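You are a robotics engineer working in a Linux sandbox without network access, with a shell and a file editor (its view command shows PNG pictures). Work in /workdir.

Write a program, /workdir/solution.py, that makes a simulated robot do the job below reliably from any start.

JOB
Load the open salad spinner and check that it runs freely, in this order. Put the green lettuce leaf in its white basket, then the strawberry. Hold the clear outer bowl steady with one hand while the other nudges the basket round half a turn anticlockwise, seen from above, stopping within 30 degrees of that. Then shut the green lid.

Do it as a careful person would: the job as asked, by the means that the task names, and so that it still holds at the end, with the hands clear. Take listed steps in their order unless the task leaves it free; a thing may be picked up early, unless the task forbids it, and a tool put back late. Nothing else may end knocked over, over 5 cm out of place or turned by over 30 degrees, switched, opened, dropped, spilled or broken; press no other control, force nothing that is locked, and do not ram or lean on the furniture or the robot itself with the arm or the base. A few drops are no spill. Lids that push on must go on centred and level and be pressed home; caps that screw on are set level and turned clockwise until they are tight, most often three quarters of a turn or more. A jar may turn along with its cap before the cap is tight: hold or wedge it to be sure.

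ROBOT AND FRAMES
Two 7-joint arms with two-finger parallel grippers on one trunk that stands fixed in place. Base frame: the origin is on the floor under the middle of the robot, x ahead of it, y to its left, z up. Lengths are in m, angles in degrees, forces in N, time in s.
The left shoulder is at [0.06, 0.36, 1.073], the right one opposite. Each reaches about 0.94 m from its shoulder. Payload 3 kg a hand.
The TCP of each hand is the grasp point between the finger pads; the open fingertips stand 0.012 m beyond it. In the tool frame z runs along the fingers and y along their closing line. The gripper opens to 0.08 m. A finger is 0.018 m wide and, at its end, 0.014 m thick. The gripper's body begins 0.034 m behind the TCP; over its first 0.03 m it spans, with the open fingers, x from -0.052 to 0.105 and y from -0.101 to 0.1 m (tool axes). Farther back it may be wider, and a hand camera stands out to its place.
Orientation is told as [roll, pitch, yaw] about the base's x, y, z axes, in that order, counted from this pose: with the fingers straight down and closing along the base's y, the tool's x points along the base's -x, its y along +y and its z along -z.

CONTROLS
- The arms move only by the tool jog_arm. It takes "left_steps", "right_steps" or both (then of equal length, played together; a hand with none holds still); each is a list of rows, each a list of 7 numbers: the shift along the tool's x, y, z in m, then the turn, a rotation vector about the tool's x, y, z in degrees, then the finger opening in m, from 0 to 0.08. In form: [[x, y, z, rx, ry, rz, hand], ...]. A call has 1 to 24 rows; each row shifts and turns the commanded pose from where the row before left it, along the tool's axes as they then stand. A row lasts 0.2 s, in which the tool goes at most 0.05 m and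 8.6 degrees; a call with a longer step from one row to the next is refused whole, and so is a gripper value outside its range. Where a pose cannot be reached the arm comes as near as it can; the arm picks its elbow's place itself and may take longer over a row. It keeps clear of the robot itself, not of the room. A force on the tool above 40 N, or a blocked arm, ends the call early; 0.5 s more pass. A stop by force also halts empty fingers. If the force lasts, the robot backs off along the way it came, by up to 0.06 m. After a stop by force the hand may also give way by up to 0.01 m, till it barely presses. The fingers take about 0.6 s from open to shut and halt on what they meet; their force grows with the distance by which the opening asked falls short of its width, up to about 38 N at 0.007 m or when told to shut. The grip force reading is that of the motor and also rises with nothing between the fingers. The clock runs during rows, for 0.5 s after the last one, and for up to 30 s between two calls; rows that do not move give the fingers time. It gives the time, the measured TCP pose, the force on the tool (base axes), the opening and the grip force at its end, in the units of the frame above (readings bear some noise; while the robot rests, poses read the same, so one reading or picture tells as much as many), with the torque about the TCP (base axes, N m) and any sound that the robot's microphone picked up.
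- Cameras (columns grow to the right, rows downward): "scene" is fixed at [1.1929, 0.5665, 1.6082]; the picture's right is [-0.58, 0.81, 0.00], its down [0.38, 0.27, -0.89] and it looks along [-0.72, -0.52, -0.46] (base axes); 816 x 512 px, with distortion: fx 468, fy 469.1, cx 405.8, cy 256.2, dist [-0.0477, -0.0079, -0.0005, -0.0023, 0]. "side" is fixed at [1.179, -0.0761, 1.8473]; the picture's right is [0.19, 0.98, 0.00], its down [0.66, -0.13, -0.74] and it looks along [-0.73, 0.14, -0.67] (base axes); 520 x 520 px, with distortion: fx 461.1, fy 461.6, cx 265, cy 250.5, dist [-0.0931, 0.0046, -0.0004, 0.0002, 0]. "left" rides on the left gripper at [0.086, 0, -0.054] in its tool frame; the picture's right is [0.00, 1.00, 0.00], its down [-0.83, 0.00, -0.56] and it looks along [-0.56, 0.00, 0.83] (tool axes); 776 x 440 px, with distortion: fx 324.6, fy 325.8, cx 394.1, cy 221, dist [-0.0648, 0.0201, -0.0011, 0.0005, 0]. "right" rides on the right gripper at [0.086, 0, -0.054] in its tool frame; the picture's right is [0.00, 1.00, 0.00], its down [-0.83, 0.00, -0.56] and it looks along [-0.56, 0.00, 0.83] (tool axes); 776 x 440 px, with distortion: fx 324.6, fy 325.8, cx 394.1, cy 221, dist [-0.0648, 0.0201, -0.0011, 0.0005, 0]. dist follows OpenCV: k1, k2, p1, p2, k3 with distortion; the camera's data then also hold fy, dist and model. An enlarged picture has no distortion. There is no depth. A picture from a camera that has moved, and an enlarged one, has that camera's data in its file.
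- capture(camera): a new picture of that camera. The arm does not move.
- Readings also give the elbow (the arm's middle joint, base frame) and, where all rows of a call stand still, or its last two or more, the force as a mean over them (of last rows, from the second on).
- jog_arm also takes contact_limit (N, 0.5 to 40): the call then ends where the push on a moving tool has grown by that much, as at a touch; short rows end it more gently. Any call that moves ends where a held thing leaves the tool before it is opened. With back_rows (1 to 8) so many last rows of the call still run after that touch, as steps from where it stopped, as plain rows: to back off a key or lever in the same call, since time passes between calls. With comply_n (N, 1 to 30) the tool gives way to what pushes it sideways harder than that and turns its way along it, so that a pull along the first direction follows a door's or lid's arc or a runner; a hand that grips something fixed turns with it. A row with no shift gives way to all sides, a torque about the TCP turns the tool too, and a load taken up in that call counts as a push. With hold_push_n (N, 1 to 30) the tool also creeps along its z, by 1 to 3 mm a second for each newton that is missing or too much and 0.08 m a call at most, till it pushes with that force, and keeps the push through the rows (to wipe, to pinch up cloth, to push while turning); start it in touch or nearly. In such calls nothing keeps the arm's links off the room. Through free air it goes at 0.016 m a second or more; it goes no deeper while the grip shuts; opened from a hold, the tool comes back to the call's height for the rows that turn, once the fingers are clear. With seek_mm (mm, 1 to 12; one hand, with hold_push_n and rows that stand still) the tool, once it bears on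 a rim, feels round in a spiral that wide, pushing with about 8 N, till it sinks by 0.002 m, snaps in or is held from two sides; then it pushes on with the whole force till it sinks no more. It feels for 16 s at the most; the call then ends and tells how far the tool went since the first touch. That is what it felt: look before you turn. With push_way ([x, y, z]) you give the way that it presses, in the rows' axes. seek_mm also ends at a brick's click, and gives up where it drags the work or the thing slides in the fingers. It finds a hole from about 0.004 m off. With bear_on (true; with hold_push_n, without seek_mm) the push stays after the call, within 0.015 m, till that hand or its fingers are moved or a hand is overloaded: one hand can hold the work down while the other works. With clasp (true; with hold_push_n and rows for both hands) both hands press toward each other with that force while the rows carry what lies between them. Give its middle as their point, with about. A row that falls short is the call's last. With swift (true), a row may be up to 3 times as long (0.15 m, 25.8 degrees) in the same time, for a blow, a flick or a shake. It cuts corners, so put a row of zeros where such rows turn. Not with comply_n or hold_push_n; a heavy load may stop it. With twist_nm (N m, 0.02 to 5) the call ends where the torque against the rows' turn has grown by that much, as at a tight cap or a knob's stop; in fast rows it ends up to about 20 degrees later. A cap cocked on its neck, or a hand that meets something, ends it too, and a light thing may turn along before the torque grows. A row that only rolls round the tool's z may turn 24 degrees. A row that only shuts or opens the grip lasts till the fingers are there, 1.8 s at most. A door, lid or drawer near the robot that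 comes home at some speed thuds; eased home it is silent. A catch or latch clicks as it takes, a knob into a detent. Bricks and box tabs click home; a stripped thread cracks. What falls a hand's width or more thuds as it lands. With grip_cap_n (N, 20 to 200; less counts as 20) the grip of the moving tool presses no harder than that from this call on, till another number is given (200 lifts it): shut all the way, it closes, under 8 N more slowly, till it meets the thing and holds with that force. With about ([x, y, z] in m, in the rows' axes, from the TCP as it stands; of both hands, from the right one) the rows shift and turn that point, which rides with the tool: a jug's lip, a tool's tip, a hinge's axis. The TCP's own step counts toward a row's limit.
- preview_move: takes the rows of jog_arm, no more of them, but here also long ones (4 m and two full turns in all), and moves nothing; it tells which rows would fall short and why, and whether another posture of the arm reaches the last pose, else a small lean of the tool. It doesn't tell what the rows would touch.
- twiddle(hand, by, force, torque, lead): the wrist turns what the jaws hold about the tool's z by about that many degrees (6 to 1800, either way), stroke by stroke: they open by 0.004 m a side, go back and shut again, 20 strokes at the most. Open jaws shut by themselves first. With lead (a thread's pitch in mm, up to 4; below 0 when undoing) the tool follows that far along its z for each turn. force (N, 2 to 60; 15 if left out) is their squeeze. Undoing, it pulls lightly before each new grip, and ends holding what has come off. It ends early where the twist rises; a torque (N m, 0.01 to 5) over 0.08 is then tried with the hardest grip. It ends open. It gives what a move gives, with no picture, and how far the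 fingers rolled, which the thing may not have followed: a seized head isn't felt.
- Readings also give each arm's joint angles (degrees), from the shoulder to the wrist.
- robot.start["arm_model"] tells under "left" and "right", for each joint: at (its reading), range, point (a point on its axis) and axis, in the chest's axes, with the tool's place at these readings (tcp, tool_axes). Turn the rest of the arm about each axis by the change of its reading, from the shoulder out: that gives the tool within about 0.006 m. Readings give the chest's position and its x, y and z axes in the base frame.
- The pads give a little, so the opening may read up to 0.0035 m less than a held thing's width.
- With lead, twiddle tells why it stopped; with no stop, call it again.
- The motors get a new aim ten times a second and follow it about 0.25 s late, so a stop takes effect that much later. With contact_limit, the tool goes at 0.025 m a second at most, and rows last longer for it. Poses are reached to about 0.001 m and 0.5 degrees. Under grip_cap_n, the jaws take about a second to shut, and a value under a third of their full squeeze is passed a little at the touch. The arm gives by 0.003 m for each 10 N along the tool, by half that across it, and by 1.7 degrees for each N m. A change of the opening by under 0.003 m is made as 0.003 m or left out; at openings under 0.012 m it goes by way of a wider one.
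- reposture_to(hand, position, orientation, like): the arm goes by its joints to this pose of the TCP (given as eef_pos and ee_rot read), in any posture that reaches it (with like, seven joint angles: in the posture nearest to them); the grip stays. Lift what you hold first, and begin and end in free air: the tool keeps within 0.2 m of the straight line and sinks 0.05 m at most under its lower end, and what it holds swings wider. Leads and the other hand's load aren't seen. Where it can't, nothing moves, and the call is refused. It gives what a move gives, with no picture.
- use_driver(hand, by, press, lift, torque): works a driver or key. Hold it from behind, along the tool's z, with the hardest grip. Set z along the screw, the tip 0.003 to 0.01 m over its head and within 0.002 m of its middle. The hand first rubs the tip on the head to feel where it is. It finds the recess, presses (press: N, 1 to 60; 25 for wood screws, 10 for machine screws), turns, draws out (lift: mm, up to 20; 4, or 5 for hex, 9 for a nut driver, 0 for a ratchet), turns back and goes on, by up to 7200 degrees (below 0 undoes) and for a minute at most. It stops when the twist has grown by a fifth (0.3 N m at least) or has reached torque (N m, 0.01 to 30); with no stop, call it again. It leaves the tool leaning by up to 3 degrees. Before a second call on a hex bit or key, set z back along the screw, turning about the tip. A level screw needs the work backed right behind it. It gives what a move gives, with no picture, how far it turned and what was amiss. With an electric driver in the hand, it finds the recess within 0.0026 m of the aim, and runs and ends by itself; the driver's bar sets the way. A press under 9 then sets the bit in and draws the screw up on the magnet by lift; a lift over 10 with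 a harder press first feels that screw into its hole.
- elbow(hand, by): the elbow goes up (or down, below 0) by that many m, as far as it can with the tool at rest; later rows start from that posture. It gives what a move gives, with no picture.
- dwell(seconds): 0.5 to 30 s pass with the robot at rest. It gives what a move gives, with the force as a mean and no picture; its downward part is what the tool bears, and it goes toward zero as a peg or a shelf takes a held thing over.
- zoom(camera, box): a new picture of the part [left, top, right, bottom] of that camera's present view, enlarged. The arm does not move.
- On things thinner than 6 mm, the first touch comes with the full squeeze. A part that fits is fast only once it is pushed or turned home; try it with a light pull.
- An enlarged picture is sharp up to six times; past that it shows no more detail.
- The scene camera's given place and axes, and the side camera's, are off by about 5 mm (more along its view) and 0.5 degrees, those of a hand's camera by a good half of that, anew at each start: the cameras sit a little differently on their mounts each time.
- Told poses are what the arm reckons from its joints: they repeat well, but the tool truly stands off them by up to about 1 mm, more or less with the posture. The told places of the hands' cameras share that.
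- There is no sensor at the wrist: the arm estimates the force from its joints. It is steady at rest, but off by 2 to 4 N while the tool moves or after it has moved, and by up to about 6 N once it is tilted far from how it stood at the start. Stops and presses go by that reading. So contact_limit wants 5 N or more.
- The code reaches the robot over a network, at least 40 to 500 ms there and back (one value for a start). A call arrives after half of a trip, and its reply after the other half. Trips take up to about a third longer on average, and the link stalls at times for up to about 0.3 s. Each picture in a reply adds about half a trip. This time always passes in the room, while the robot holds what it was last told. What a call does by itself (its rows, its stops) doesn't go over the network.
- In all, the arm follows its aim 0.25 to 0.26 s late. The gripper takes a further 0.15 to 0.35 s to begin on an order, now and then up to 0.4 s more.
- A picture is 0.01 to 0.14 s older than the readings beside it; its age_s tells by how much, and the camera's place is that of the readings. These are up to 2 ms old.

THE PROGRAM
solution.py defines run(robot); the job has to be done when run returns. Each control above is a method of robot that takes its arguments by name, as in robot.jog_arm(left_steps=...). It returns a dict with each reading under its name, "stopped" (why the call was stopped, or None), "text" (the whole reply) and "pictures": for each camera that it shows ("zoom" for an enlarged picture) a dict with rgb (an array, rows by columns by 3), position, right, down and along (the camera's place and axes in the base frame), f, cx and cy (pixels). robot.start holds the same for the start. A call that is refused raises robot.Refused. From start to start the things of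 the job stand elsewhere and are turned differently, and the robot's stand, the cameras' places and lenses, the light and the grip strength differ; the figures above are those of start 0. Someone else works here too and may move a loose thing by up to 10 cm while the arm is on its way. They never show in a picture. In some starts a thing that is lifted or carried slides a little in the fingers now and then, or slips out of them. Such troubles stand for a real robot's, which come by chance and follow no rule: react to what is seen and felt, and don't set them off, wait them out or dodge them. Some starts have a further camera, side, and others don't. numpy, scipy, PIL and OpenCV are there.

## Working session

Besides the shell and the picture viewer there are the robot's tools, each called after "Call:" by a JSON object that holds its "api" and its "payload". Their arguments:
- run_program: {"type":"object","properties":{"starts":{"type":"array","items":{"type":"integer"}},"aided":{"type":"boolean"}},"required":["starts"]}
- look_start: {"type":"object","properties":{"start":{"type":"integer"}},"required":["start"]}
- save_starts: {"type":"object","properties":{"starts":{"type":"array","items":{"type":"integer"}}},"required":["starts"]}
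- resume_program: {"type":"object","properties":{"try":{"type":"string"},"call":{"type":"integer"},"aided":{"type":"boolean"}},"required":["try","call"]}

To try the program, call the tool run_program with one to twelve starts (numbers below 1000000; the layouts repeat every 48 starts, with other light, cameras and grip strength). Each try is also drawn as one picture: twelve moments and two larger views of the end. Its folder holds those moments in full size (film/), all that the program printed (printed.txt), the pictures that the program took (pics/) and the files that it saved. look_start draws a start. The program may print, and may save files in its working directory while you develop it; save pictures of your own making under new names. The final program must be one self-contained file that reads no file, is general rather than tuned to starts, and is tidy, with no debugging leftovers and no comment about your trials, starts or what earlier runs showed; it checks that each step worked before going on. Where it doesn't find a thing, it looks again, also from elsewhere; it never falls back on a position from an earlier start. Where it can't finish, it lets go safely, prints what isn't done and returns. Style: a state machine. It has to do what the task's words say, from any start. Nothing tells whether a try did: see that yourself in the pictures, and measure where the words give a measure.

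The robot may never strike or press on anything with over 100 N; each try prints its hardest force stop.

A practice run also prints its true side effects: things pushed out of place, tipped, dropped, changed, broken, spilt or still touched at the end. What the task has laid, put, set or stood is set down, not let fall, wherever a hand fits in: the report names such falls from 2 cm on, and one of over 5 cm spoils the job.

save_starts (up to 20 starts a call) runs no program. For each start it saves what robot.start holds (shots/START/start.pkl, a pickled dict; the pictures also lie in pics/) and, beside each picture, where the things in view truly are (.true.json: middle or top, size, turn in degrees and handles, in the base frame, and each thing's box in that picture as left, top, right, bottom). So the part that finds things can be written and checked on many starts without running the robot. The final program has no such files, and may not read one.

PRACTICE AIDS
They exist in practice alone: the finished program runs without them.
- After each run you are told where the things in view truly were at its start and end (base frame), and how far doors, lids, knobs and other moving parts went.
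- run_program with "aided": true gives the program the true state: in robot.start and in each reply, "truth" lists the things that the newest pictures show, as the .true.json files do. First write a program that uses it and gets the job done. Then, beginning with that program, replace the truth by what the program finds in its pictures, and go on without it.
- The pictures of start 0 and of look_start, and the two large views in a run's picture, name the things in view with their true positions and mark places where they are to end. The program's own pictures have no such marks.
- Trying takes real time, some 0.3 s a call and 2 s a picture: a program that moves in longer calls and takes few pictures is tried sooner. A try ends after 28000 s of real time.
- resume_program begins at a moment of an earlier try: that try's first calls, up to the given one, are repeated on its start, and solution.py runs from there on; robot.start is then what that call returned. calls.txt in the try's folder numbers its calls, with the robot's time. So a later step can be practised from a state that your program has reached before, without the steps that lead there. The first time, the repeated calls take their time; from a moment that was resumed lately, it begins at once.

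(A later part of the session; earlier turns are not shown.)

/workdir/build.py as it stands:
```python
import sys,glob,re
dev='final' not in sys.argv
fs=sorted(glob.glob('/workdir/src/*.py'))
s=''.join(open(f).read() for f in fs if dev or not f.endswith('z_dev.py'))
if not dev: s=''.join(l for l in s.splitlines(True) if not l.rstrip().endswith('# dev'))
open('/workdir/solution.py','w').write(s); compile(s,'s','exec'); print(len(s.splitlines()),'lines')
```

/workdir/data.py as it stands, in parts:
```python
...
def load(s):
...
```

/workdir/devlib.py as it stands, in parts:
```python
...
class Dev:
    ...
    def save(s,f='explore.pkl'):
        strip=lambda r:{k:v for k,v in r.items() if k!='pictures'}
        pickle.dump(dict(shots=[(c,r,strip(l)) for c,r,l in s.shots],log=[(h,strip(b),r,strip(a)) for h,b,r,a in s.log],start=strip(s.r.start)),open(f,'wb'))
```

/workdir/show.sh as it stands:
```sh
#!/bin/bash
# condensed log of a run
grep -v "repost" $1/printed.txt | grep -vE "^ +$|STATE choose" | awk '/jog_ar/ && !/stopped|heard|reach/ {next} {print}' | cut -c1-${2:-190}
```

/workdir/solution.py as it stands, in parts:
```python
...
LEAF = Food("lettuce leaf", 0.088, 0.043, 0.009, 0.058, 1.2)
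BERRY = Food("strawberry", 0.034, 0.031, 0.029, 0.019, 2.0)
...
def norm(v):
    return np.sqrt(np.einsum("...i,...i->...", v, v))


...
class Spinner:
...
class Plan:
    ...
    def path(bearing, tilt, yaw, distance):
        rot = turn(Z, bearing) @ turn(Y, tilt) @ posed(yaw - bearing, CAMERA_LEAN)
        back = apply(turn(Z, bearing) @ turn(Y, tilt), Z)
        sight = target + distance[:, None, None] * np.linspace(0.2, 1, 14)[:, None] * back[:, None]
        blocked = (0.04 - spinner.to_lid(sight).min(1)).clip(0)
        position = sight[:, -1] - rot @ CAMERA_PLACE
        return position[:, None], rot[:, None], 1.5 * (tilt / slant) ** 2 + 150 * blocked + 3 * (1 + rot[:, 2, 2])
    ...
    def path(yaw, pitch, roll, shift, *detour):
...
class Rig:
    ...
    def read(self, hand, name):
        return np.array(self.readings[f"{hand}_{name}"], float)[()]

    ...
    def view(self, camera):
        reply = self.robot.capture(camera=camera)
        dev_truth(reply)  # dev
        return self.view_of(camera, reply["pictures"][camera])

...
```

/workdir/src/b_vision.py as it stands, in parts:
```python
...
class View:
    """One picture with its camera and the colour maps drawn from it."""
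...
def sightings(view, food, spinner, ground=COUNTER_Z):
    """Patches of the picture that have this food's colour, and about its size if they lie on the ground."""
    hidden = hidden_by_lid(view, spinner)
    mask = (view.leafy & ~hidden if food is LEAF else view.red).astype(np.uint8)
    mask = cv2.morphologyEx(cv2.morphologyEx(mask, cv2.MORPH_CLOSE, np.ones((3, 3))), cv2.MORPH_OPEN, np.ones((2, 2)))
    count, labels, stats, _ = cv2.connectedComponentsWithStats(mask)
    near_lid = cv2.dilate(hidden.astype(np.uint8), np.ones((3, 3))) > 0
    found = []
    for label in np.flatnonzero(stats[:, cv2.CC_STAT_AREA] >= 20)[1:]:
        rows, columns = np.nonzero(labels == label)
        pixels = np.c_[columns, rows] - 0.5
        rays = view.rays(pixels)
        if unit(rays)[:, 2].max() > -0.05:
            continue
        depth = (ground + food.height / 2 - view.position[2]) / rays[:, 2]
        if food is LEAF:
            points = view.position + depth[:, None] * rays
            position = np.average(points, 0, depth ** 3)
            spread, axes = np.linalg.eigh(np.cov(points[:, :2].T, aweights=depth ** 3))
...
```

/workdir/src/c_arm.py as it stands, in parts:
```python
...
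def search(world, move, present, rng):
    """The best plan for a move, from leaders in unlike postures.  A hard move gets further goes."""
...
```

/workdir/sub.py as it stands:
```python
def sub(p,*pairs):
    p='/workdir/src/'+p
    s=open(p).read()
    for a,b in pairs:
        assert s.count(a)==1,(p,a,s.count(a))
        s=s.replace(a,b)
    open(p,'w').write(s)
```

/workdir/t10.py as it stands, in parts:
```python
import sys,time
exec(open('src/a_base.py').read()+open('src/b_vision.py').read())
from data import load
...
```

```bash
cd /workdir; python - <<'EOF'
import re
on=0
for l in open('runs/039_start8/printed.txt'):
    if l.startswith('STATE pick 206'): on=1
    if l.startswith('STATE recover 392'): break
    if not on: continue
    m=re.search(r'([\d.]+) left (\w+) at \[(.*?)\].*gap ([\d.]+)/([\d.]+) ([\d.]+) N(.*)',l)
    if m: print('%.1f/%.1f:%s%s'%(float(m[4])*1000,float(m[5])*1000,m[6],'!' if 'stopped' in m[7] else ''),end=' ')
    elif 'STATE' in l or 'truth' in l: print('\n'+l.strip())
EOF
./show.sh runs/039_start4 200 | grep -v "STATE survey\|spinner" | sed -n 18,60p; ./show.sh runs/039_start0 220 | grep -A12 "STATE shut" | head -40
```

```text
STATE pick 206.0
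59.1/59.0:0.1 59.1/59.0:0.1 59.1/59.0:0.0 59.1/59.0:0.0 59.1/59.0:0.0 40.9/41.0:0.0 38.1/38.3:0.0 35.0/35.5:0.1 40.0/40.0:0.0 37.0/37.4:0.1 33.9/34.4:0.0 38.9/38.9:0.1 36.1/36.3:0.0 33.3/33.5:0.4 38.1/38.3:0.1 35.3/35.5:0.1 32.5/32.7:1.5 37.5/37.5:0.1 34.7/34.9:0.0 32.2/32.1:2.3 31.6/32.1:0.0! 31.6/32.1:0.0 
truth strawberry ([0.695, 0.492, 0.914], 0.0, 48)

STATE recover 256.5

STATE survey 256.5

STATE pick 256.5
58.5/59.0:0.0 58.5/59.0:0.1 58.5/59.0:0.1 58.5/59.0:0.1 40.6/41.0:0.1 37.5/38.0:0.2 40.6/41.0:0.1 37.5/38.0:0.1 40.6/41.0:0.2 37.5/38.0:0.2 40.6/41.0:0.1 37.5/38.0:0.0 40.6/41.0:0.1 37.5/38.0:0.0 40.6/41.0:0.1 37.5/38.0:0.1 40.6/41.0:0.0 37.5/38.0:0.0 40.6/41.0:0.0 37.5/38.0:0.0 40.6/41.0:0.0 37.5/38.0:0.0 40.6/41.0:0.0 37.5/38.0:0.1 40.6/41.0:0.1 37.5/38.0:0.1 40.6/41.0:0.2 37.5/38.0:0.1 40.6/41.0:0.0 37.5/38.0:0.1 40.6/41.0:0.0 37.5/38.0:0.0 40.6/41.0:0.0 37.5/38.0:0.1 40.6/41.0:0.0 37.5/38.0:0.0 40.6/41.0:0.1 37.5/38.0:0.0 40.6/41.0:0.0 37.5/38.0:0.1 40.6/41.0:0.1 37.5/38.0:0.0 40.6/41.0:0.0 37.5/38.0:0.0 40.6/41.0:0.0 37.5/38.0:0.1 40.6/41.0:0.1 37.5/38.0:0.1 40.6/41.0:0.1 37.5/38.0:0.0 40.6/41.0:0.0 37.5/38.0:0.0 40.6/41.0:0.0 37.5/38.0:0.0 40.6/41.0:0.0 37.5/38.0:0.1 40.6/41.0:0.1 37.5/38.0:0.1 40.6/41.0:0.1 37.5/38.0:0.0 40.6/41.0:0.1 37.5/38.0:0.0 40.6/41.0:0.0 37.5/38.0:0.0 40.6/41.0:0.0 37.5/38.0:0.0 40.6/41.0:0.1 37.5/38.0:0.1 40.6/41.0:0.0 37.5/38.0:0.0 40.6/41.0:0.0 37.5/38.0:0.0 40.6/41.0:0.2 37.5/38.0:0.1 40.6/41.0:0.1 37.5/38.0:0.1 40.6/41.0:0.1 37.5/38.0:0.0 40.6/41.0:0.1 37.5/38.0:0.1 40.6/41.0:0.0 37.5/38.0:0.0 40.6/41.0:0.1 37.5/38.0:0.0     ring score 0.71
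    lid score 0.19
    contents ['1.11', '0.00'] turned 0 true -0.0
STATE pick 69.9
    plan grasping left cost 0.64 fault 0.0000 [-2.529 -0.063  0.006  0.     0.001  0.001  0.   ] [ -76.   42.   93.  119.  -41.   71. -110.]
    plan placing left cost 3.97 fault 0.0004 [ 1.108  0.649  0.252 -0.008 -0.002  0.98 ] [-20.  75.  92.  62. -37. 100. 109.]
    food strawberry [0.5876 0.2952] 0 w 0.65 eyes 1 ERR [-0.4 -2.8] -0
    plan grasping left cost 0.14 fault 0.0000 [-2.529 -0.063  0.006  0.     0.001  0.001  0.   ] [ -75.   41.   93.  119.  -41.   71. -110.]
pick: the strawberry is not where it was
STATE recover 94.4
    food strawberry [0.5875 0.2952] 0 w 1.68 eyes 2 ERR [-0.5 -2.8] -0
STATE pick 98.4
    plan grasping left cost 0.20 fault 0.0000 [-2.539 -0.063  0.017  0.    -0.003  0.     0.005] [ -77.   36.   92.  121.  -36.   67. -113.]
    plan placing left cost 4.01 fault 0.0004 [ 1.133  0.625  0.277 -0.004 -0.002  0.98 ] [-20.  73.  89.  62. -35. 101. 109.]
    food strawberry [0.5878 0.2952] 0 w 0.61 eyes 1 ERR [-0.2 -2.8] -0
    plan grasping left cost 0.18 fault 0.0000 [-2.539 -0.063  0.017  0.    -0.003  0.     0.005] [ -77.   36.   92.  121.  -36.   67. -113.]
pick: the strawberry is not where it was
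STATE recover 114.3
    food strawberry [0.5878 0.2951] 0 w 1.65 eyes 2 ERR [-0.2 -2.9] -0
STATE pick 118.5
    plan grasping left cost 0.21 fault 0.0000 [-2.054 -0.115  0.008  0.     0.009  0.006  0.   ] [-77.  39.  91. 119. -36.  68. -88.]
    plan placing left cost 4.04 fault 0.0000 [ 1.102  0.63   0.262 -0.006 -0.001  0.982] [-19.  74.  91.  61. -37. 101. 109.]
    food strawberry [0.5875 0.2944] 0 w 0.30 eyes 1 ERR [-0.5 -3.6] -0
    plan grasping left cost 0.17 fault 0.0000 [-2.054 -0.115  0.008  0.     0.009  0.006  0.   ] [-77.  38.  91. 119. -35.  67. -88.]
pick: the strawberry is not where it was
STATE recover 135.8
    food strawberry [0.588  0.2943] 0 w 1.32 eyes 2 ERR [-0.  -3.7] -0
STATE pick 139.8
    plan grasping left cost 0.23 fault 0.0000 [ 3.35  -0.034  0.027  0.     0.003 -0.001  0.008] [ -76.   43.   93.  120.  -44.   70. -131.]
    plan placing left cost 4.05 fault 0.0001 [ 1.136  0.637  0.251 -0.007 -0.002  0.98 ] [-21.  70.  86.  65. -31.  96. 108.]
    food strawberry [0.5879 0.2954] 0 w 0.83 eyes 1 ERR [-0.1 -2.6] -0
    plan grasping left cost 0.17 fault 0.0000 [ 3.35  -0.034  0.027  0.     0.003 -0.001  0.008] [ -76.   43.   93.  120.  -44.   70. -131.]
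    food strawberry [0.5882 0.2946] 0 w 0.58 eyes 1 ERR [ 0.2 -3.4] -0
       191.9 left jog_ar at [0.5879 0.296  0.9193] off [-0.2  0.5 -0.2] F [-0.5 -0.3 -0.5] gap 0.0306/0.0304 1.9 N stopped in row 3 (left hand): the held thing left the tool; the commanded pose is now
STATE place 199.1
        truth strawberry ([0.655, 0.029, 1.071], -175.0, 41)
    ring score 0.54
    plan placing left cost 3.64 fault 0.0001 [ 1.136  0.637  0.251 -0.007 -0.002  0.98 ] [-21.  66.  81.  66. -26.  94. 106.]
        truth strawberry ([0.652, 0.028, 0.977], -175.0, 41)
STATE inspect 217.6
    plan looking left cost 0.55 fault 0.0000 [-2.084  0.082  1.054  0.316] [-22.  57.  79.  65. -27.  89. 103.]
        truth leaf ([0.686, 0.07, 0.92], 85.0, 0) | strawberry ([0.674, 0.038, 0.93], 78.0, 115)
    ring score 0.71
STATE shut 245.3
    plan shutting left cost 1.67 fault 0.0000 [ 0.     0.14   1.679 -0.179 -0.046 -0.005] [-73.  50. 142. 106. -39. 111.  64.]
    plan shutting right cost 6.65 fault 0.0006 [ 0.328 -0.639 -0.092  0.204 -0.261  0.083] [  14.    1.   65.  123. -116.   89.  -55.]
shut: the left arm took another posture
STATE recover 259.8
STATE survey 259.8
    spinner score 2.66
    spinner [0.6184 0.1775] -179.9 ERR [0.4 0.5] 0.1
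STATE shut 259.8
    plan shutting left cost 1.92 fault 0.0000 [ 0.     1.     1.895 -0.171 -0.042 -0.012] [ -4. -23.  22.  98.   9. 107.  19.]
    plan shutting right cost 6.64 fault 0.0006 [ 0.321 -0.353 -0.048  0.173 -0.262  0.095] [ -11.   22.   97.  125. -129.  102.  -65.]
    lid score 0.72
    spinner [0.6184 0.1775] -179.9 ERR [0.4 0.5] 0.1
    plan shutting left cost 1.36 fault 0.0000 [ 0.     1.     1.895 -0.171 -0.042 -0.012] [ -5. -23.  23.  98.   9. 107.  18.]
        truth spinner ([0.61, 0.177, 0.964], 90.0, 0) | lid 104.9
        truth leaf ([0.657, 0.154, 0.92], 155.0, 0) | strawberry ([0.647, 0.207, 0.93], -118.0, 0) | spinner ([0.616, 0.178, 0.964], 90.0, 0) | basket 180.2 | lid 11.2
       301.5 left jog_ar at [0.7568 0.178  1.0325] off [-1.6  0.3  8.5] F [-0.2 -0.3  0. ] gap 0.0500/0.0480 18.5 N stopped in row 20 (left hand): the force on the tool changed by as much as was asked; the 
        truth strawberry ([0.647, 0.208, 0.93], -118.0, 0) | lid 0.1
STATE check_lid 304.9
        truth lid -0.0
    plan looking left cost 0.51 fault 0.0000 [ 1.576  0.233 -1.543  0.391] [  2.  18.  30.  58. -29. 115. -68.]
```

View /workdir/runs/039_start3/film.png

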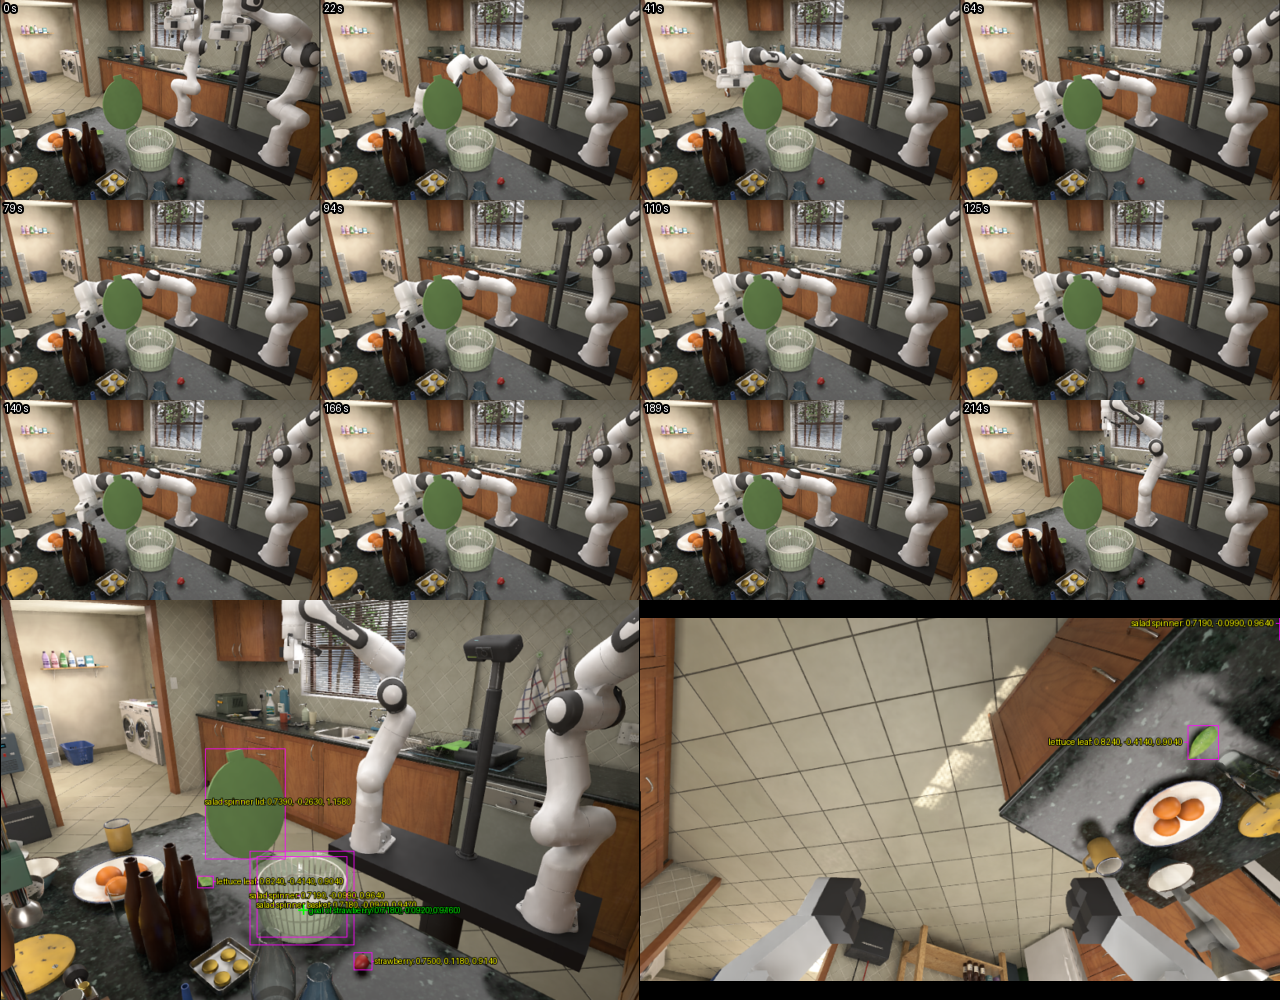

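```bash
cd /workdir; grep -n "stopped in row\|plan grasping" runs/039_start3/printed.txt | cut -c1-175 | head -40; head -30 runs/039_start3/calls.txt | cut -c1-200; ls runs/039_start3/film runs/039_start3/pics | tr '\n' ' ' | cut -c1-900
```

```text
8:    plan grasping right cost 1.77 fault 0.0000 [ 0.091 -0.271  0.    -0.    -0.008 -0.009  0.007] [-45.  37.  48.  89. -45.  62.  76.]
18:    plan grasping right cost 1.39 fault 0.0000 [ 0.091 -0.271  0.    -0.    -0.008 -0.009  0.007] [-43.  36.  45.  89. -43.  62.  76.]
32:    plan grasping right cost 4.03 fault 0.0000 [ 3.146 -0.272  0.    -0.001 -0.008  0.015  0.003] [-32.  76.  88.  37. -65. 102. -99.]
40:    plan grasping right cost 3.11 fault 0.0000 [ 3.146 -0.272  0.    -0.001 -0.008  0.015  0.003] [ -30.   74.   80.   35.  -58.  103. -107.]
41:        46.4 right jog_ar at [ 0.8188 -0.4131  0.9748] off [-2.5 -5.7 26.1] F [-1.  -1.3  0.6] gap 0.0710/0.0710 0.0 N stopped in row 6 (right hand): the force on the tool 
42:pick: stopped in row 6 (right hand): the force on the tool changed by as much as was asked; the commanded pose now lies on the row's line, as far along as the tool got
52:    plan grasping right cost 2.85 fault 0.0000 [-3.172 -0.309  0.    -0.    -0.012  0.016  0.005] [ -30.   76.   87.   34.  -62.  105. -105.]
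57:    plan grasping right cost 2.93 fault 0.0000 [-3.172 -0.309  0.    -0.    -0.012  0.016  0.005] [ -30.   73.   78.   35.  -54.  103. -106.]
58:        61.2 right jog_ar at [ 0.8184 -0.4158  0.9754] off [-3.1 -6.3 26.9] F [-3.1 -0.6  1.9] gap 0.0710/0.0710 0.1 N stopped in row 4 (right hand): the force on the tool 
59:pick: stopped in row 4 (right hand): the force on the tool changed by as much as was asked; the commanded pose now lies on the row's line, as far along as the tool got
69:    plan grasping right cost 2.89 fault 0.0000 [-3.178 -0.311  0.    -0.    -0.012  0.014  0.007] [ -30.   77.   90.   34.  -65.  105. -104.]
74:    plan grasping right cost 2.98 fault 0.0000 [-3.178 -0.311  0.    -0.    -0.012  0.014  0.007] [ -30.   73.   76.   34.  -52.  102. -106.]
75:        77.4 right jog_ar at [ 0.8185 -0.4147  0.9757] off [-3.1 -5.6 27.1] F [-1.9 -1.2  1.8] gap 0.0710/0.0710 0.0 N stopped in row 4 (right hand): the force on the tool 
76:pick: stopped in row 4 (right hand): the force on the tool changed by as much as was asked; the commanded pose now lies on the row's line, as far along as the tool got
86:    plan grasping right cost 2.88 fault 0.0000 [-3.177 -0.311  0.     0.    -0.01   0.016  0.007] [ -31.   77.   89.   35.  -64.  105. -105.]
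91:    plan grasping right cost 2.90 fault 0.0000 [-3.177 -0.311  0.     0.    -0.01   0.016  0.007] [ -30.   75.   83.   34.  -59.  104. -105.]
92:        92.1 right jog_ar at [ 0.8189 -0.4169  0.9754] off [-2.9 -7.2 26.9] F [-0.4 -2.   1.7] gap 0.0710/0.0710 0.1 N stopped in row 4 (right hand): the force on the tool 
93:pick: stopped in row 4 (right hand): the force on the tool changed by as much as was asked; the commanded pose now lies on the row's line, as far along as the tool got
103:    plan grasping right cost 2.88 fault 0.0004 [-3.176 -0.314  0.    -0.    -0.01   0.016  0.006] [ -30.   76.   86.   34.  -61.  105. -105.]
108:    plan grasping right cost 2.86 fault 0.0000 [-3.176 -0.314  0.    -0.    -0.01   0.016  0.006] [ -30.   74.   81.   35.  -56.  103. -106.]
109:       107.2 right jog_ar at [ 0.8177 -0.4167  0.9759] off [-3.4 -7.3 27.4] F [-1.8 -1.   0.5] gap 0.0710/0.0710 0.0 N stopped in row 4 (right hand): the force on the tool
110:pick: stopped in row 4 (right hand): the force on the tool changed by as much as was asked; the commanded pose now lies on the row's line, as far along as the tool got
120:    plan grasping right cost 2.88 fault 0.0000 [ 3.108 -0.31   0.    -0.    -0.01   0.017  0.005] [ -31.   77.   89.   35.  -64.  105. -105.]
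125:    plan grasping right cost 2.91 fault 0.0000 [ 3.108 -0.31   0.    -0.    -0.01   0.017  0.005] [ -31.   73.   79.   36.  -54.  102. -106.]
126:       122.0 right jog_ar at [ 0.8176 -0.4167  0.9758] off [-3.8 -7.1 27.2] F [-2.6 -2.3  0.8] gap 0.0710/0.0710 0.0 N stopped in row 4 (right hand): the force on the tool
127:pick: stopped in row 4 (right hand): the force on the tool changed by as much as was asked; the commanded pose now lies on the row's line, as far along as the tool got
137:    plan grasping right cost 2.86 fault 0.0000 [ 3.115 -0.313  0.    -0.    -0.009  0.017  0.01 ] [ -31.   77.   88.   35.  -63.  105. -105.]
143:    plan grasping right cost 2.90 fault 0.0000 [ 3.115 -0.313  0.    -0.    -0.009  0.017  0.01 ] [ -30.   75.   82.   34.  -58.  103. -106.]
144:       137.6 right jog_ar at [ 0.8175 -0.4172  0.9755] off [-4.3 -7.4 27. ] F [-1.3 -1.3  0.2] gap 0.0710/0.0710 0.0 N stopped in row 4 (right hand): the force on the tool
145:pick: stopped in row 4 (right hand): the force on the tool changed by as much as was asked; the commanded pose now lies on the row's line, as far along as the tool got
155:    plan grasping right cost 2.88 fault 0.0000 [-3.184 -0.313  0.    -0.    -0.011  0.014  0.009] [ -31.   77.   88.   35.  -63.  104. -104.]
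161:    plan grasping right cost 2.92 fault 0.0000 [-3.184 -0.313  0.    -0.    -0.011  0.014  0.009] [ -30.   74.   80.   35.  -56.  103. -105.]
162:       153.3 right jog_ar at [ 0.8172 -0.4154  0.9752] off [-4.1 -6.5 26.7] F [-1.4 -2.3 -1. ] gap 0.0710/0.0710 0.0 N stopped in row 4 (right hand): the force on the tool
163:pick: stopped in row 4 (right hand): the force on the tool changed by as much as was asked; the commanded pose now lies on the row's line, as far along as the tool got
173:    plan grasping right cost 2.88 fault 0.0002 [ 3.102 -0.314  0.     0.    -0.006  0.018  0.006] [ -31.   76.   86.   34.  -61.  104. -105.]
179:    plan grasping right cost 2.90 fault 0.0000 [ 3.102 -0.314  0.     0.    -0.006  0.018  0.006] [ -30.   73.   78.   34.  -53.  103. -106.]
180:       169.8 right jog_ar at [ 0.8177 -0.4194  0.9757] off [-3.7 -9.3 27.2] F [-1.6 -1.7 -0.3] gap 0.0710/0.0710 0.2 N stopped in row 4 (right hand): the force on the tool
181:pick: stopped in row 4 (right hand): the force on the tool changed by as much as was asked; the commanded pose now lies on the row's line, as far along as the tool got
191:    plan grasping right cost 2.91 fault 0.0000 [ 3.103 -0.307  0.    -0.    -0.009  0.016  0.008] [ -31.   78.   90.   36.  -65.  105. -104.]
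197:    plan grasping right cost 2.86 fault 0.0000 [ 3.103 -0.307  0.    -0.    -0.009  0.016  0.008] [ -31.   76.   85.   35.  -60.  104. -105.]
1 7.5 s reposture_to
2 9.1 s reposture_to
3 10.7 s reposture_to
4 12.3 s jog_arm
5 14.0 s reposture_to
6 16.3 s reposture_to
7 18.5 s reposture_to
8 18.6 s capture
9 22.2 s jog_arm
10 22.3 s capture
11 23.9 s jog_arm
12 25.8 s jog_arm
13 25.9 s capture
14 26.0 s capture
15 26.1 s capture
16 26.2 s capture
17 35.6 s jog_arm
18 37.6 s reposture_to
19 39.3 s reposture_to
20 41.1 s reposture_to
21 43.0 s reposture_to
22 43.1 s capture
23 46.4 s jog_arm
24 48.0 s jog_arm
25 49.3 s jog_arm
26 49.4 s capture
27 49.5 s capture
28 49.6 s capture
29 49.7 s capture
30 57.0 s jog_arm
runs/039_start3/film: 00_0s.png 01_22s.png 02_41s.png 03_64s.png 04_79s.png 05_94s.png 06_110s.png 07_125s.png 08_140s.png 09_166s.png 10_189s.png 11_214s.png  runs/039_start3/pics: 000_left.json 000_left.png 000_right.json 000_right.png 000_scene.json 000_scene.png 000_side.json 000_side.png 010_right.json 010_right.png 013_right.json 013_right.png 016_scene.json 016_scene.png 017_side.json 017_side.png 018_left.json 018_left.png 019_right.json 019_right.png 027_right.json 027_right.png 032_scene.json 032_scene.png 033_side.json 033_side.png 034_left.json 034_left.png 035_right.json 035_right.png 039_right.json 039_right.png 044_scene.json 044_scene.png 045_side.json 045_side.png 046_left.json 046_left.png 047_right.json 047_right.png 051_right.json 051_right.png 056_scene.json 056_scene.png 057_side.json 057_side.png 058_left.json 058_left.png 059_right.json 059_right.png 063_right.jso
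```

```bash
cd /workdir; python - <<'EOF'
from PIL import Image
d='runs/039_start3/'
a=Image.open(d+'pics/027_right.png'); b=Image.open(d+'pics/033_side.png'); c=Image.open(d+'film/03_64s.png'); e=Image.open(d+'pics/019_right.png')
print(a.size,b.size,c.size)
W=Image.new('RGB',(1600,1040))
W.paste(a,(0,0)); W.paste(e,(0,450)); W.paste(b.crop((0,100,260,360)).resize((520,520),Image.LANCZOS),(790,0))
W.paste(c.crop((0,100,400,400)).resize((680,510),Image.LANCZOS),(790,525))
W.save('tmp/v1.png')
EOF
```

```text
(776, 440) (520, 520) (640, 400)
```

View /workdir/tmp/v1.png

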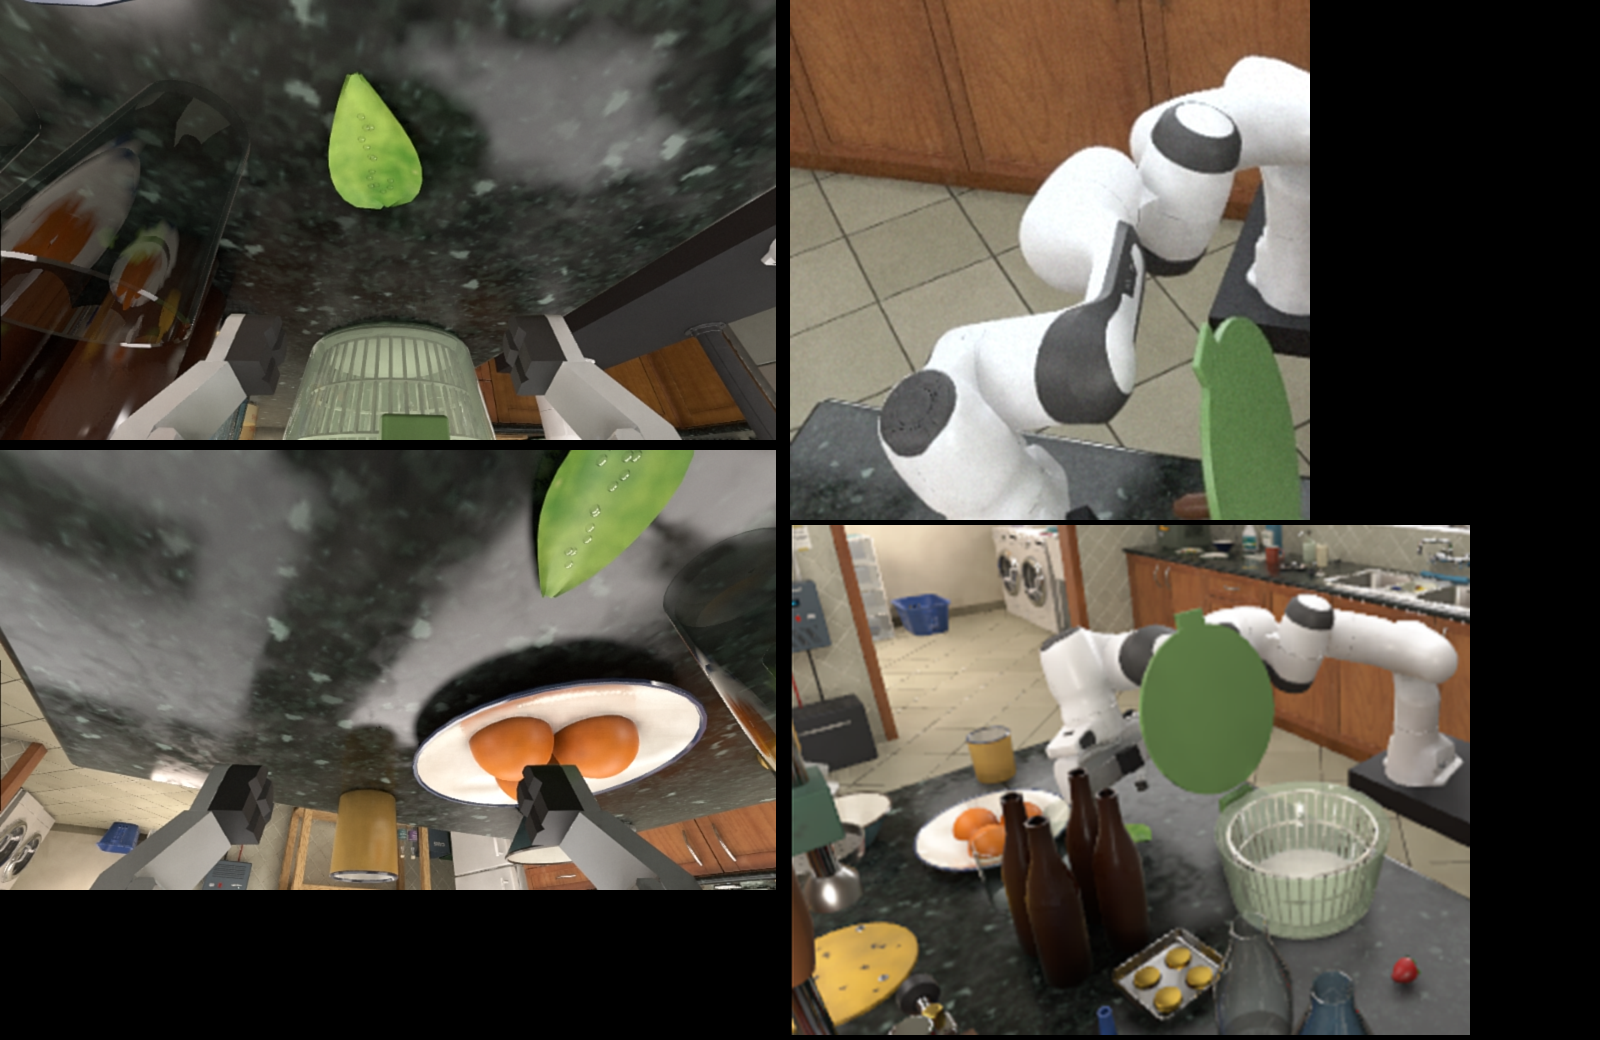

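```bash
cd /workdir; ls runs/039_start4/pics | grep png | tr '\n' ' '; python - <<'EOF'
from PIL import Image
import glob
d='runs/039_start4/pics/'
fs=sorted(glob.glob(d+'*left.png'))
print(fs)
W=Image.new('RGB',(1552,880))
for i,f in enumerate([fs[1],fs[2],fs[8],fs[11]]): W.paste(Image.open(f),(776*(i%2),440*(i//2)))
W.save('tmp/v1.png')
EOF
```

```text
000_left.png 000_right.png 000_scene.png 000_side.png 008_right.png 011_right.png 033_right.png 038_right.png 041_right.png 046_right.png 057_left.png 059_left.png 063_scene.png 064_side.png 065_left.png 066_right.png 070_left.png 072_left.png 076_scene.png 077_side.png 078_left.png 079_right.png 083_left.png 085_left.png 089_scene.png 090_side.png 091_left.png 092_right.png 096_left.png 098_left.png 133_left.png 136_left.png 141_left.png 146_left.png 187_right.png 193_right.png 197_right.png 201_right.png 203_right.png 206_scene.png 207_side.png 208_left.png 209_right.png 211_right.png ['runs/039_start4/pics/000_left.png', 'runs/039_start4/pics/057_left.png', 'runs/039_start4/pics/059_left.png', 'runs/039_start4/pics/065_left.png', 'runs/039_start4/pics/070_left.png', 'runs/039_start4/pics/072_left.png', 'runs/039_start4/pics/078_left.png', 'runs/039_start4/pics/083_left.png', 'runs/039_start4/pics/085_left.png', 'runs/039_start4/pics/091_left.png', 'runs/039_start4/pics/096_left.png', 'runs/039_start4/pics/098_left.png', 'runs/039_start4/pics/133_left.png', 'runs/039_start4/pics/136_left.png', 'runs/039_start4/pics/141_left.png', 'runs/039_start4/pics/146_left.png', 'runs/039_start4/pics/208_left.png']
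```

View /workdir/tmp/v1.png

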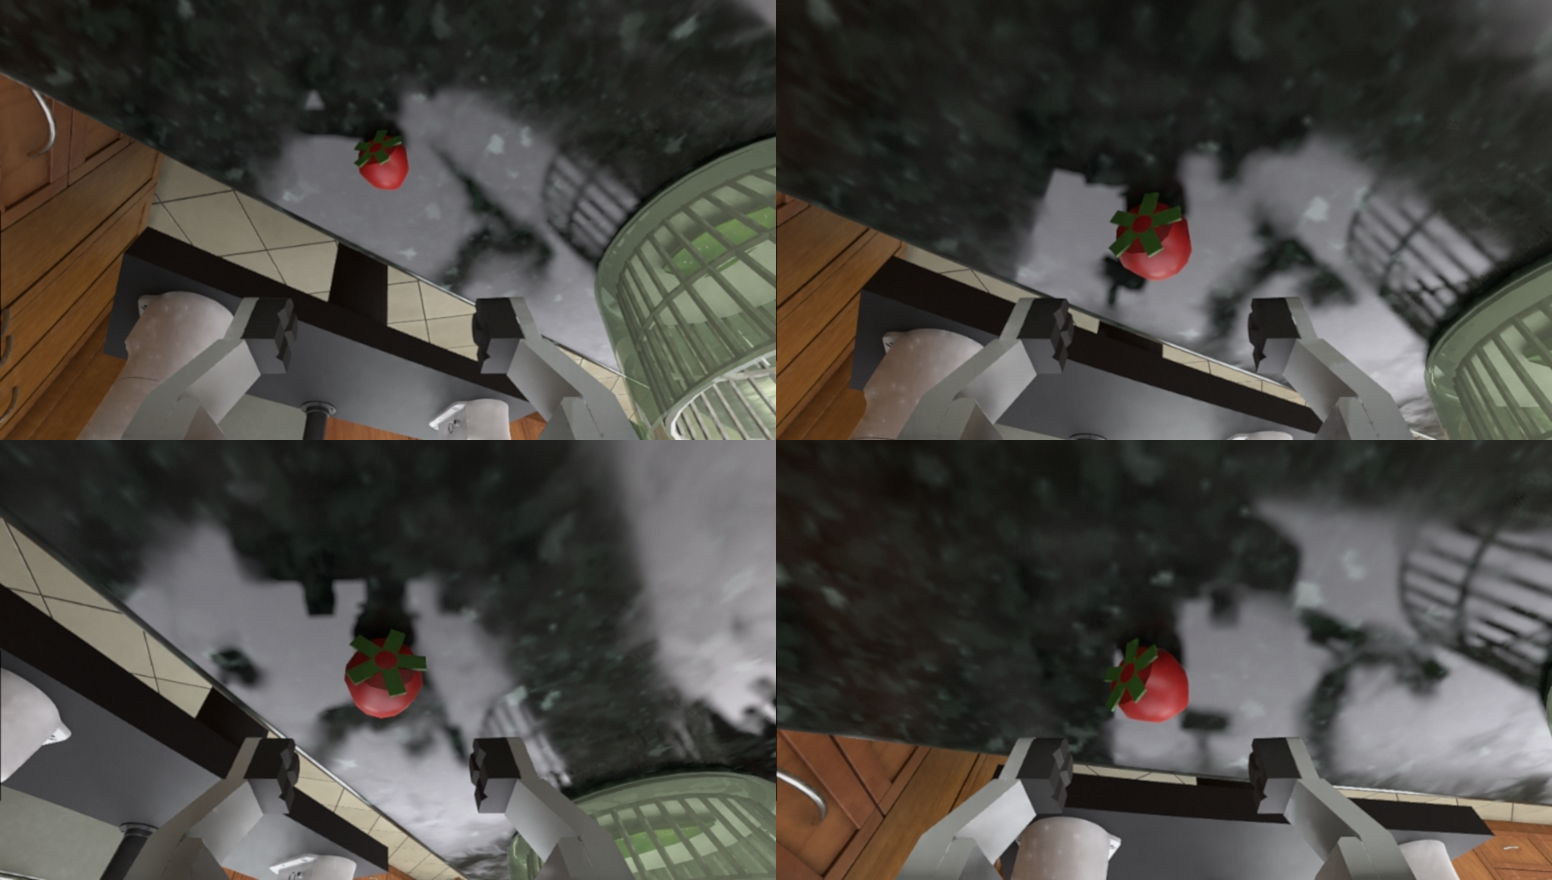

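```bash
cd /workdir; cp solution.py tmp/old_solution.py; python - <<'EOF'
from sub import sub
sub('b_vision.py',
('''    mask = (view.leafy & ~hidden if food is LEAF else view.red).astype(np.uint8)
    mask = cv2.morphologyEx(cv2.morphologyEx(mask, cv2.MORPH_CLOSE, np.ones((3, 3))), cv2.MORPH_OPEN, np.ones((2, 2)))
''','''    mask = (view.leafy & ~hidden if food is LEAF else view.red).astype(np.uint8)
    bridge = 3 if food is LEAF else int(0.008 * view.focal[0] / (view.position[2] - ground)) | 3      # spans a sepal
    mask = cv2.morphologyEx(mask, cv2.MORPH_CLOSE, np.ones((bridge, bridge)))
    mask = cv2.morphologyEx(mask, cv2.MORPH_OPEN, np.ones((2, 2)))
'''),
('''        rows, columns = np.nonzero(labels == label)
''','''        patch = (labels == label).astype(np.uint8)
        if food is BERRY:
            cv2.fillConvexPoly(patch, cv2.convexHull(cv2.findNonZero(patch)), 1)
        rows, columns = np.nonzero(patch)
'''))
EOF
python build.py; cat > t31.py <<'EOF'
import sys,glob,json,re,numpy as np
from PIL import Image
sys.path.insert(0,'tmp')
import solution as S, old_solution as O
res=[]
for r in sys.argv[1:]:
    txt=open(r+'/printed.txt').read()
    m=re.search(r'strawberry \(\[(.*?)\]',txt)
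    sp=re.search(r'spinner \[ ?(\S+) +(\S+) *\] (\S+)',txt)
    if not m or not sp: continue
    true=np.array([eval(x) for x in re.findall(r'strawberry \((\[.*?\])',txt)]); true=true[true[:,2]<0.918]
    out=[]
    for f in sorted(glob.glob(r+'/pics/*.png')):
        if not ('left' in f or 'right' in f): continue
        j=json.load(open(f[:-4]+'.json'))
        d=S.norm(true-j['position']).min()
        if d>0.25: continue
        j['rgb']=np.array(Image.open(f).convert('RGB'))
        row=[]
        for M in (O,S):
            spn=M.Spinner(np.array([float(sp[1]),float(sp[2]),0]),np.radians(float(sp[3])))
            ss=[(S.norm(s.position[:2]-true[:,:2]).min(),s.weight) for s in M.sightings(M.View(j),M.BERRY,spn)]
            ss=[s for s in ss if s[0]<0.02]
            row+=list(max(ss,key=lambda s:s[1])) if ss else [np.nan,0]
        if row[1] or row[3]: out.append('%.2f: %.1f/%.2f>%.1f/%.2f'%(d,row[0]*1000,row[1],row[2]*1000,row[3])); res.append(row)
    print(r[5:],' | '.join(out[:7]))
res=np.array(res); print(np.nanmean(res,0), np.nanmax(res,0), (res[:,1]==0).sum(), (res[:,3]==0).sum())
EOF
export OMP_NUM_THREADS=1 OPENBLAS_NUM_THREADS=1; python t31.py runs/039_start* runs/036_start* runs/032_start*; cat t10.py | head -40
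```

```text
1499 lines
039_start0 0.18: 5.1/0.78>1.3/0.84 | 0.13: 6.2/0.71>0.6/0.87
039_start13 0.19: 7.2/0.95>5.3/0.95 | 0.13: 6.8/0.56>1.8/0.93
039_start3 
039_start4 0.19: 3.3/0.55>6.5/0.93 | 0.13: nan/0.00>9.1/0.88 | 0.19: 3.3/0.56>7.1/0.91 | 0.18: 3.3/0.51>7.1/0.92 | 0.13: nan/0.00>9.4/0.90 | 0.19: 3.3/0.54>7.0/0.91 | 0.19: 3.1/0.24>7.4/0.94
039_start8 0.19: 1.7/0.90>0.4/0.97 | 0.13: 5.7/0.09>6.2/0.96 | 0.19: 3.5/0.48>3.7/0.85 | 0.19: 2.2/0.88>1.5/0.86 | 0.13: 2.3/0.65>3.7/0.91 | 0.19: 3.1/0.96>1.9/0.98 | 0.19: 3.1/0.96>1.8/0.98
039_start9 0.19: 2.3/0.98>3.4/0.96 | 0.13: 3.5/0.89>4.8/0.96
036_start1 0.19: 2.0/0.94>1.8/0.88 | 0.13: 3.2/0.99>3.1/0.94
036_start13 0.19: 6.6/0.86>2.6/0.90 | 0.13: 4.2/0.89>1.8/0.94 | 0.19: 4.3/0.99>2.8/0.92 | 0.19: 4.7/0.95>2.3/0.93 | 0.13: 4.7/0.53>1.3/0.94 | 0.19: 7.1/0.79>4.4/0.96 | 0.19: 7.0/0.63>3.1/1.00
036_start17 0.19: 2.3/0.94>0.4/0.95 | 0.14: 1.8/0.92>1.0/0.88
036_start18 0.19: 4.8/0.95>4.3/0.95 | 0.13: 4.5/0.93>2.1/0.95
036_start21 0.21: 2.8/0.49>3.3/0.99 | 0.20: 3.8/0.48>3.6/0.99 | 0.20: 3.1/0.39>3.7/0.99 | 0.20: 1.7/0.95>1.8/0.95 | 0.19: 1.9/0.96>1.9/0.96 | 0.14: 2.7/0.96>2.7/0.97
036_start7 0.19: 8.8/0.80>5.6/0.84 | 0.13: 11.0/0.40>5.6/0.83
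032_start1 0.20: 2.3/0.93>2.3/0.88 | 0.13: 2.8/0.98>2.9/0.92
032_start2 0.19: 1.8/0.85>1.9/0.82 | 0.13: 1.7/0.95>1.3/0.85 | 0.19: 1.9/0.86>2.0/0.82 | 0.19: 2.1/0.90>2.1/0.85 | 0.13: 1.9/0.97>1.3/0.89
032_start5 0.18: 5.5/0.70>1.2/0.82 | 0.13: 9.2/0.19>1.0/0.86
032_start6 0.19: 3.2/0.90>2.9/0.87 | 0.13: 4.4/0.96>3.9/0.92
[0.0032 0.7242 0.0029 0.9127] [0.011  0.9932 0.0094 0.9971] 3 0
import sys,time
exec(open('src/a_base.py').read()+open('src/b_vision.py').read())
from data import load
from devlib import ori
for s in range(24):
    d,T=load(s); t0=time.time(); views={}
    for c,p in d['pictures'].items():
        if c in HANDS:
            R=ori(d[c+'_ee_rot']); e=mount_error(p,np.array(d[c+'_eef_pos']),R); views[c]=View(p,R@e)
        else: views[c]=View(p,fixed=True)
    t1=time.time(); out=[]
    for names in (['scene','left','right'],['scene']):
        V=[views[n] for n in names]
        sp,val=find_spinner(V); out.append('sp %s %.1f sc %.2f'%(((sp.centre[:2]-T['c'])*1000).round(),np.degrees(wrap(sp.facing-T['hinge'])),val))
        if len(names)==1: continue
        t2=time.time()
        for f,k in((LEAF,'leaf'),(BERRY,'berry')):
            b=find_food(V,f,sp)
            false=[(n,round(x.weight,2)) for n in views for x in sightings(views[n],f,sp) if norm(x.position-T[k])>.04]
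            out.append('%s NONE'%k if b is None else '%s %s %s w %.1f %s'%(k,((b.position-T[k])@turn(Z,rad(T['leaf_yaw']+90))*1000).round()[:2],round(np.degrees(wrap(2*(b.axis-rad(T['leaf_yaw']+90))))/2) if f is LEAF else '',b.weight,[(n,float(w)) for n,w in false] or ''))
    print(s,' | '.join(out),'t %.1f %.1f'%(t1-t0,t2-t1),flush=True)
```

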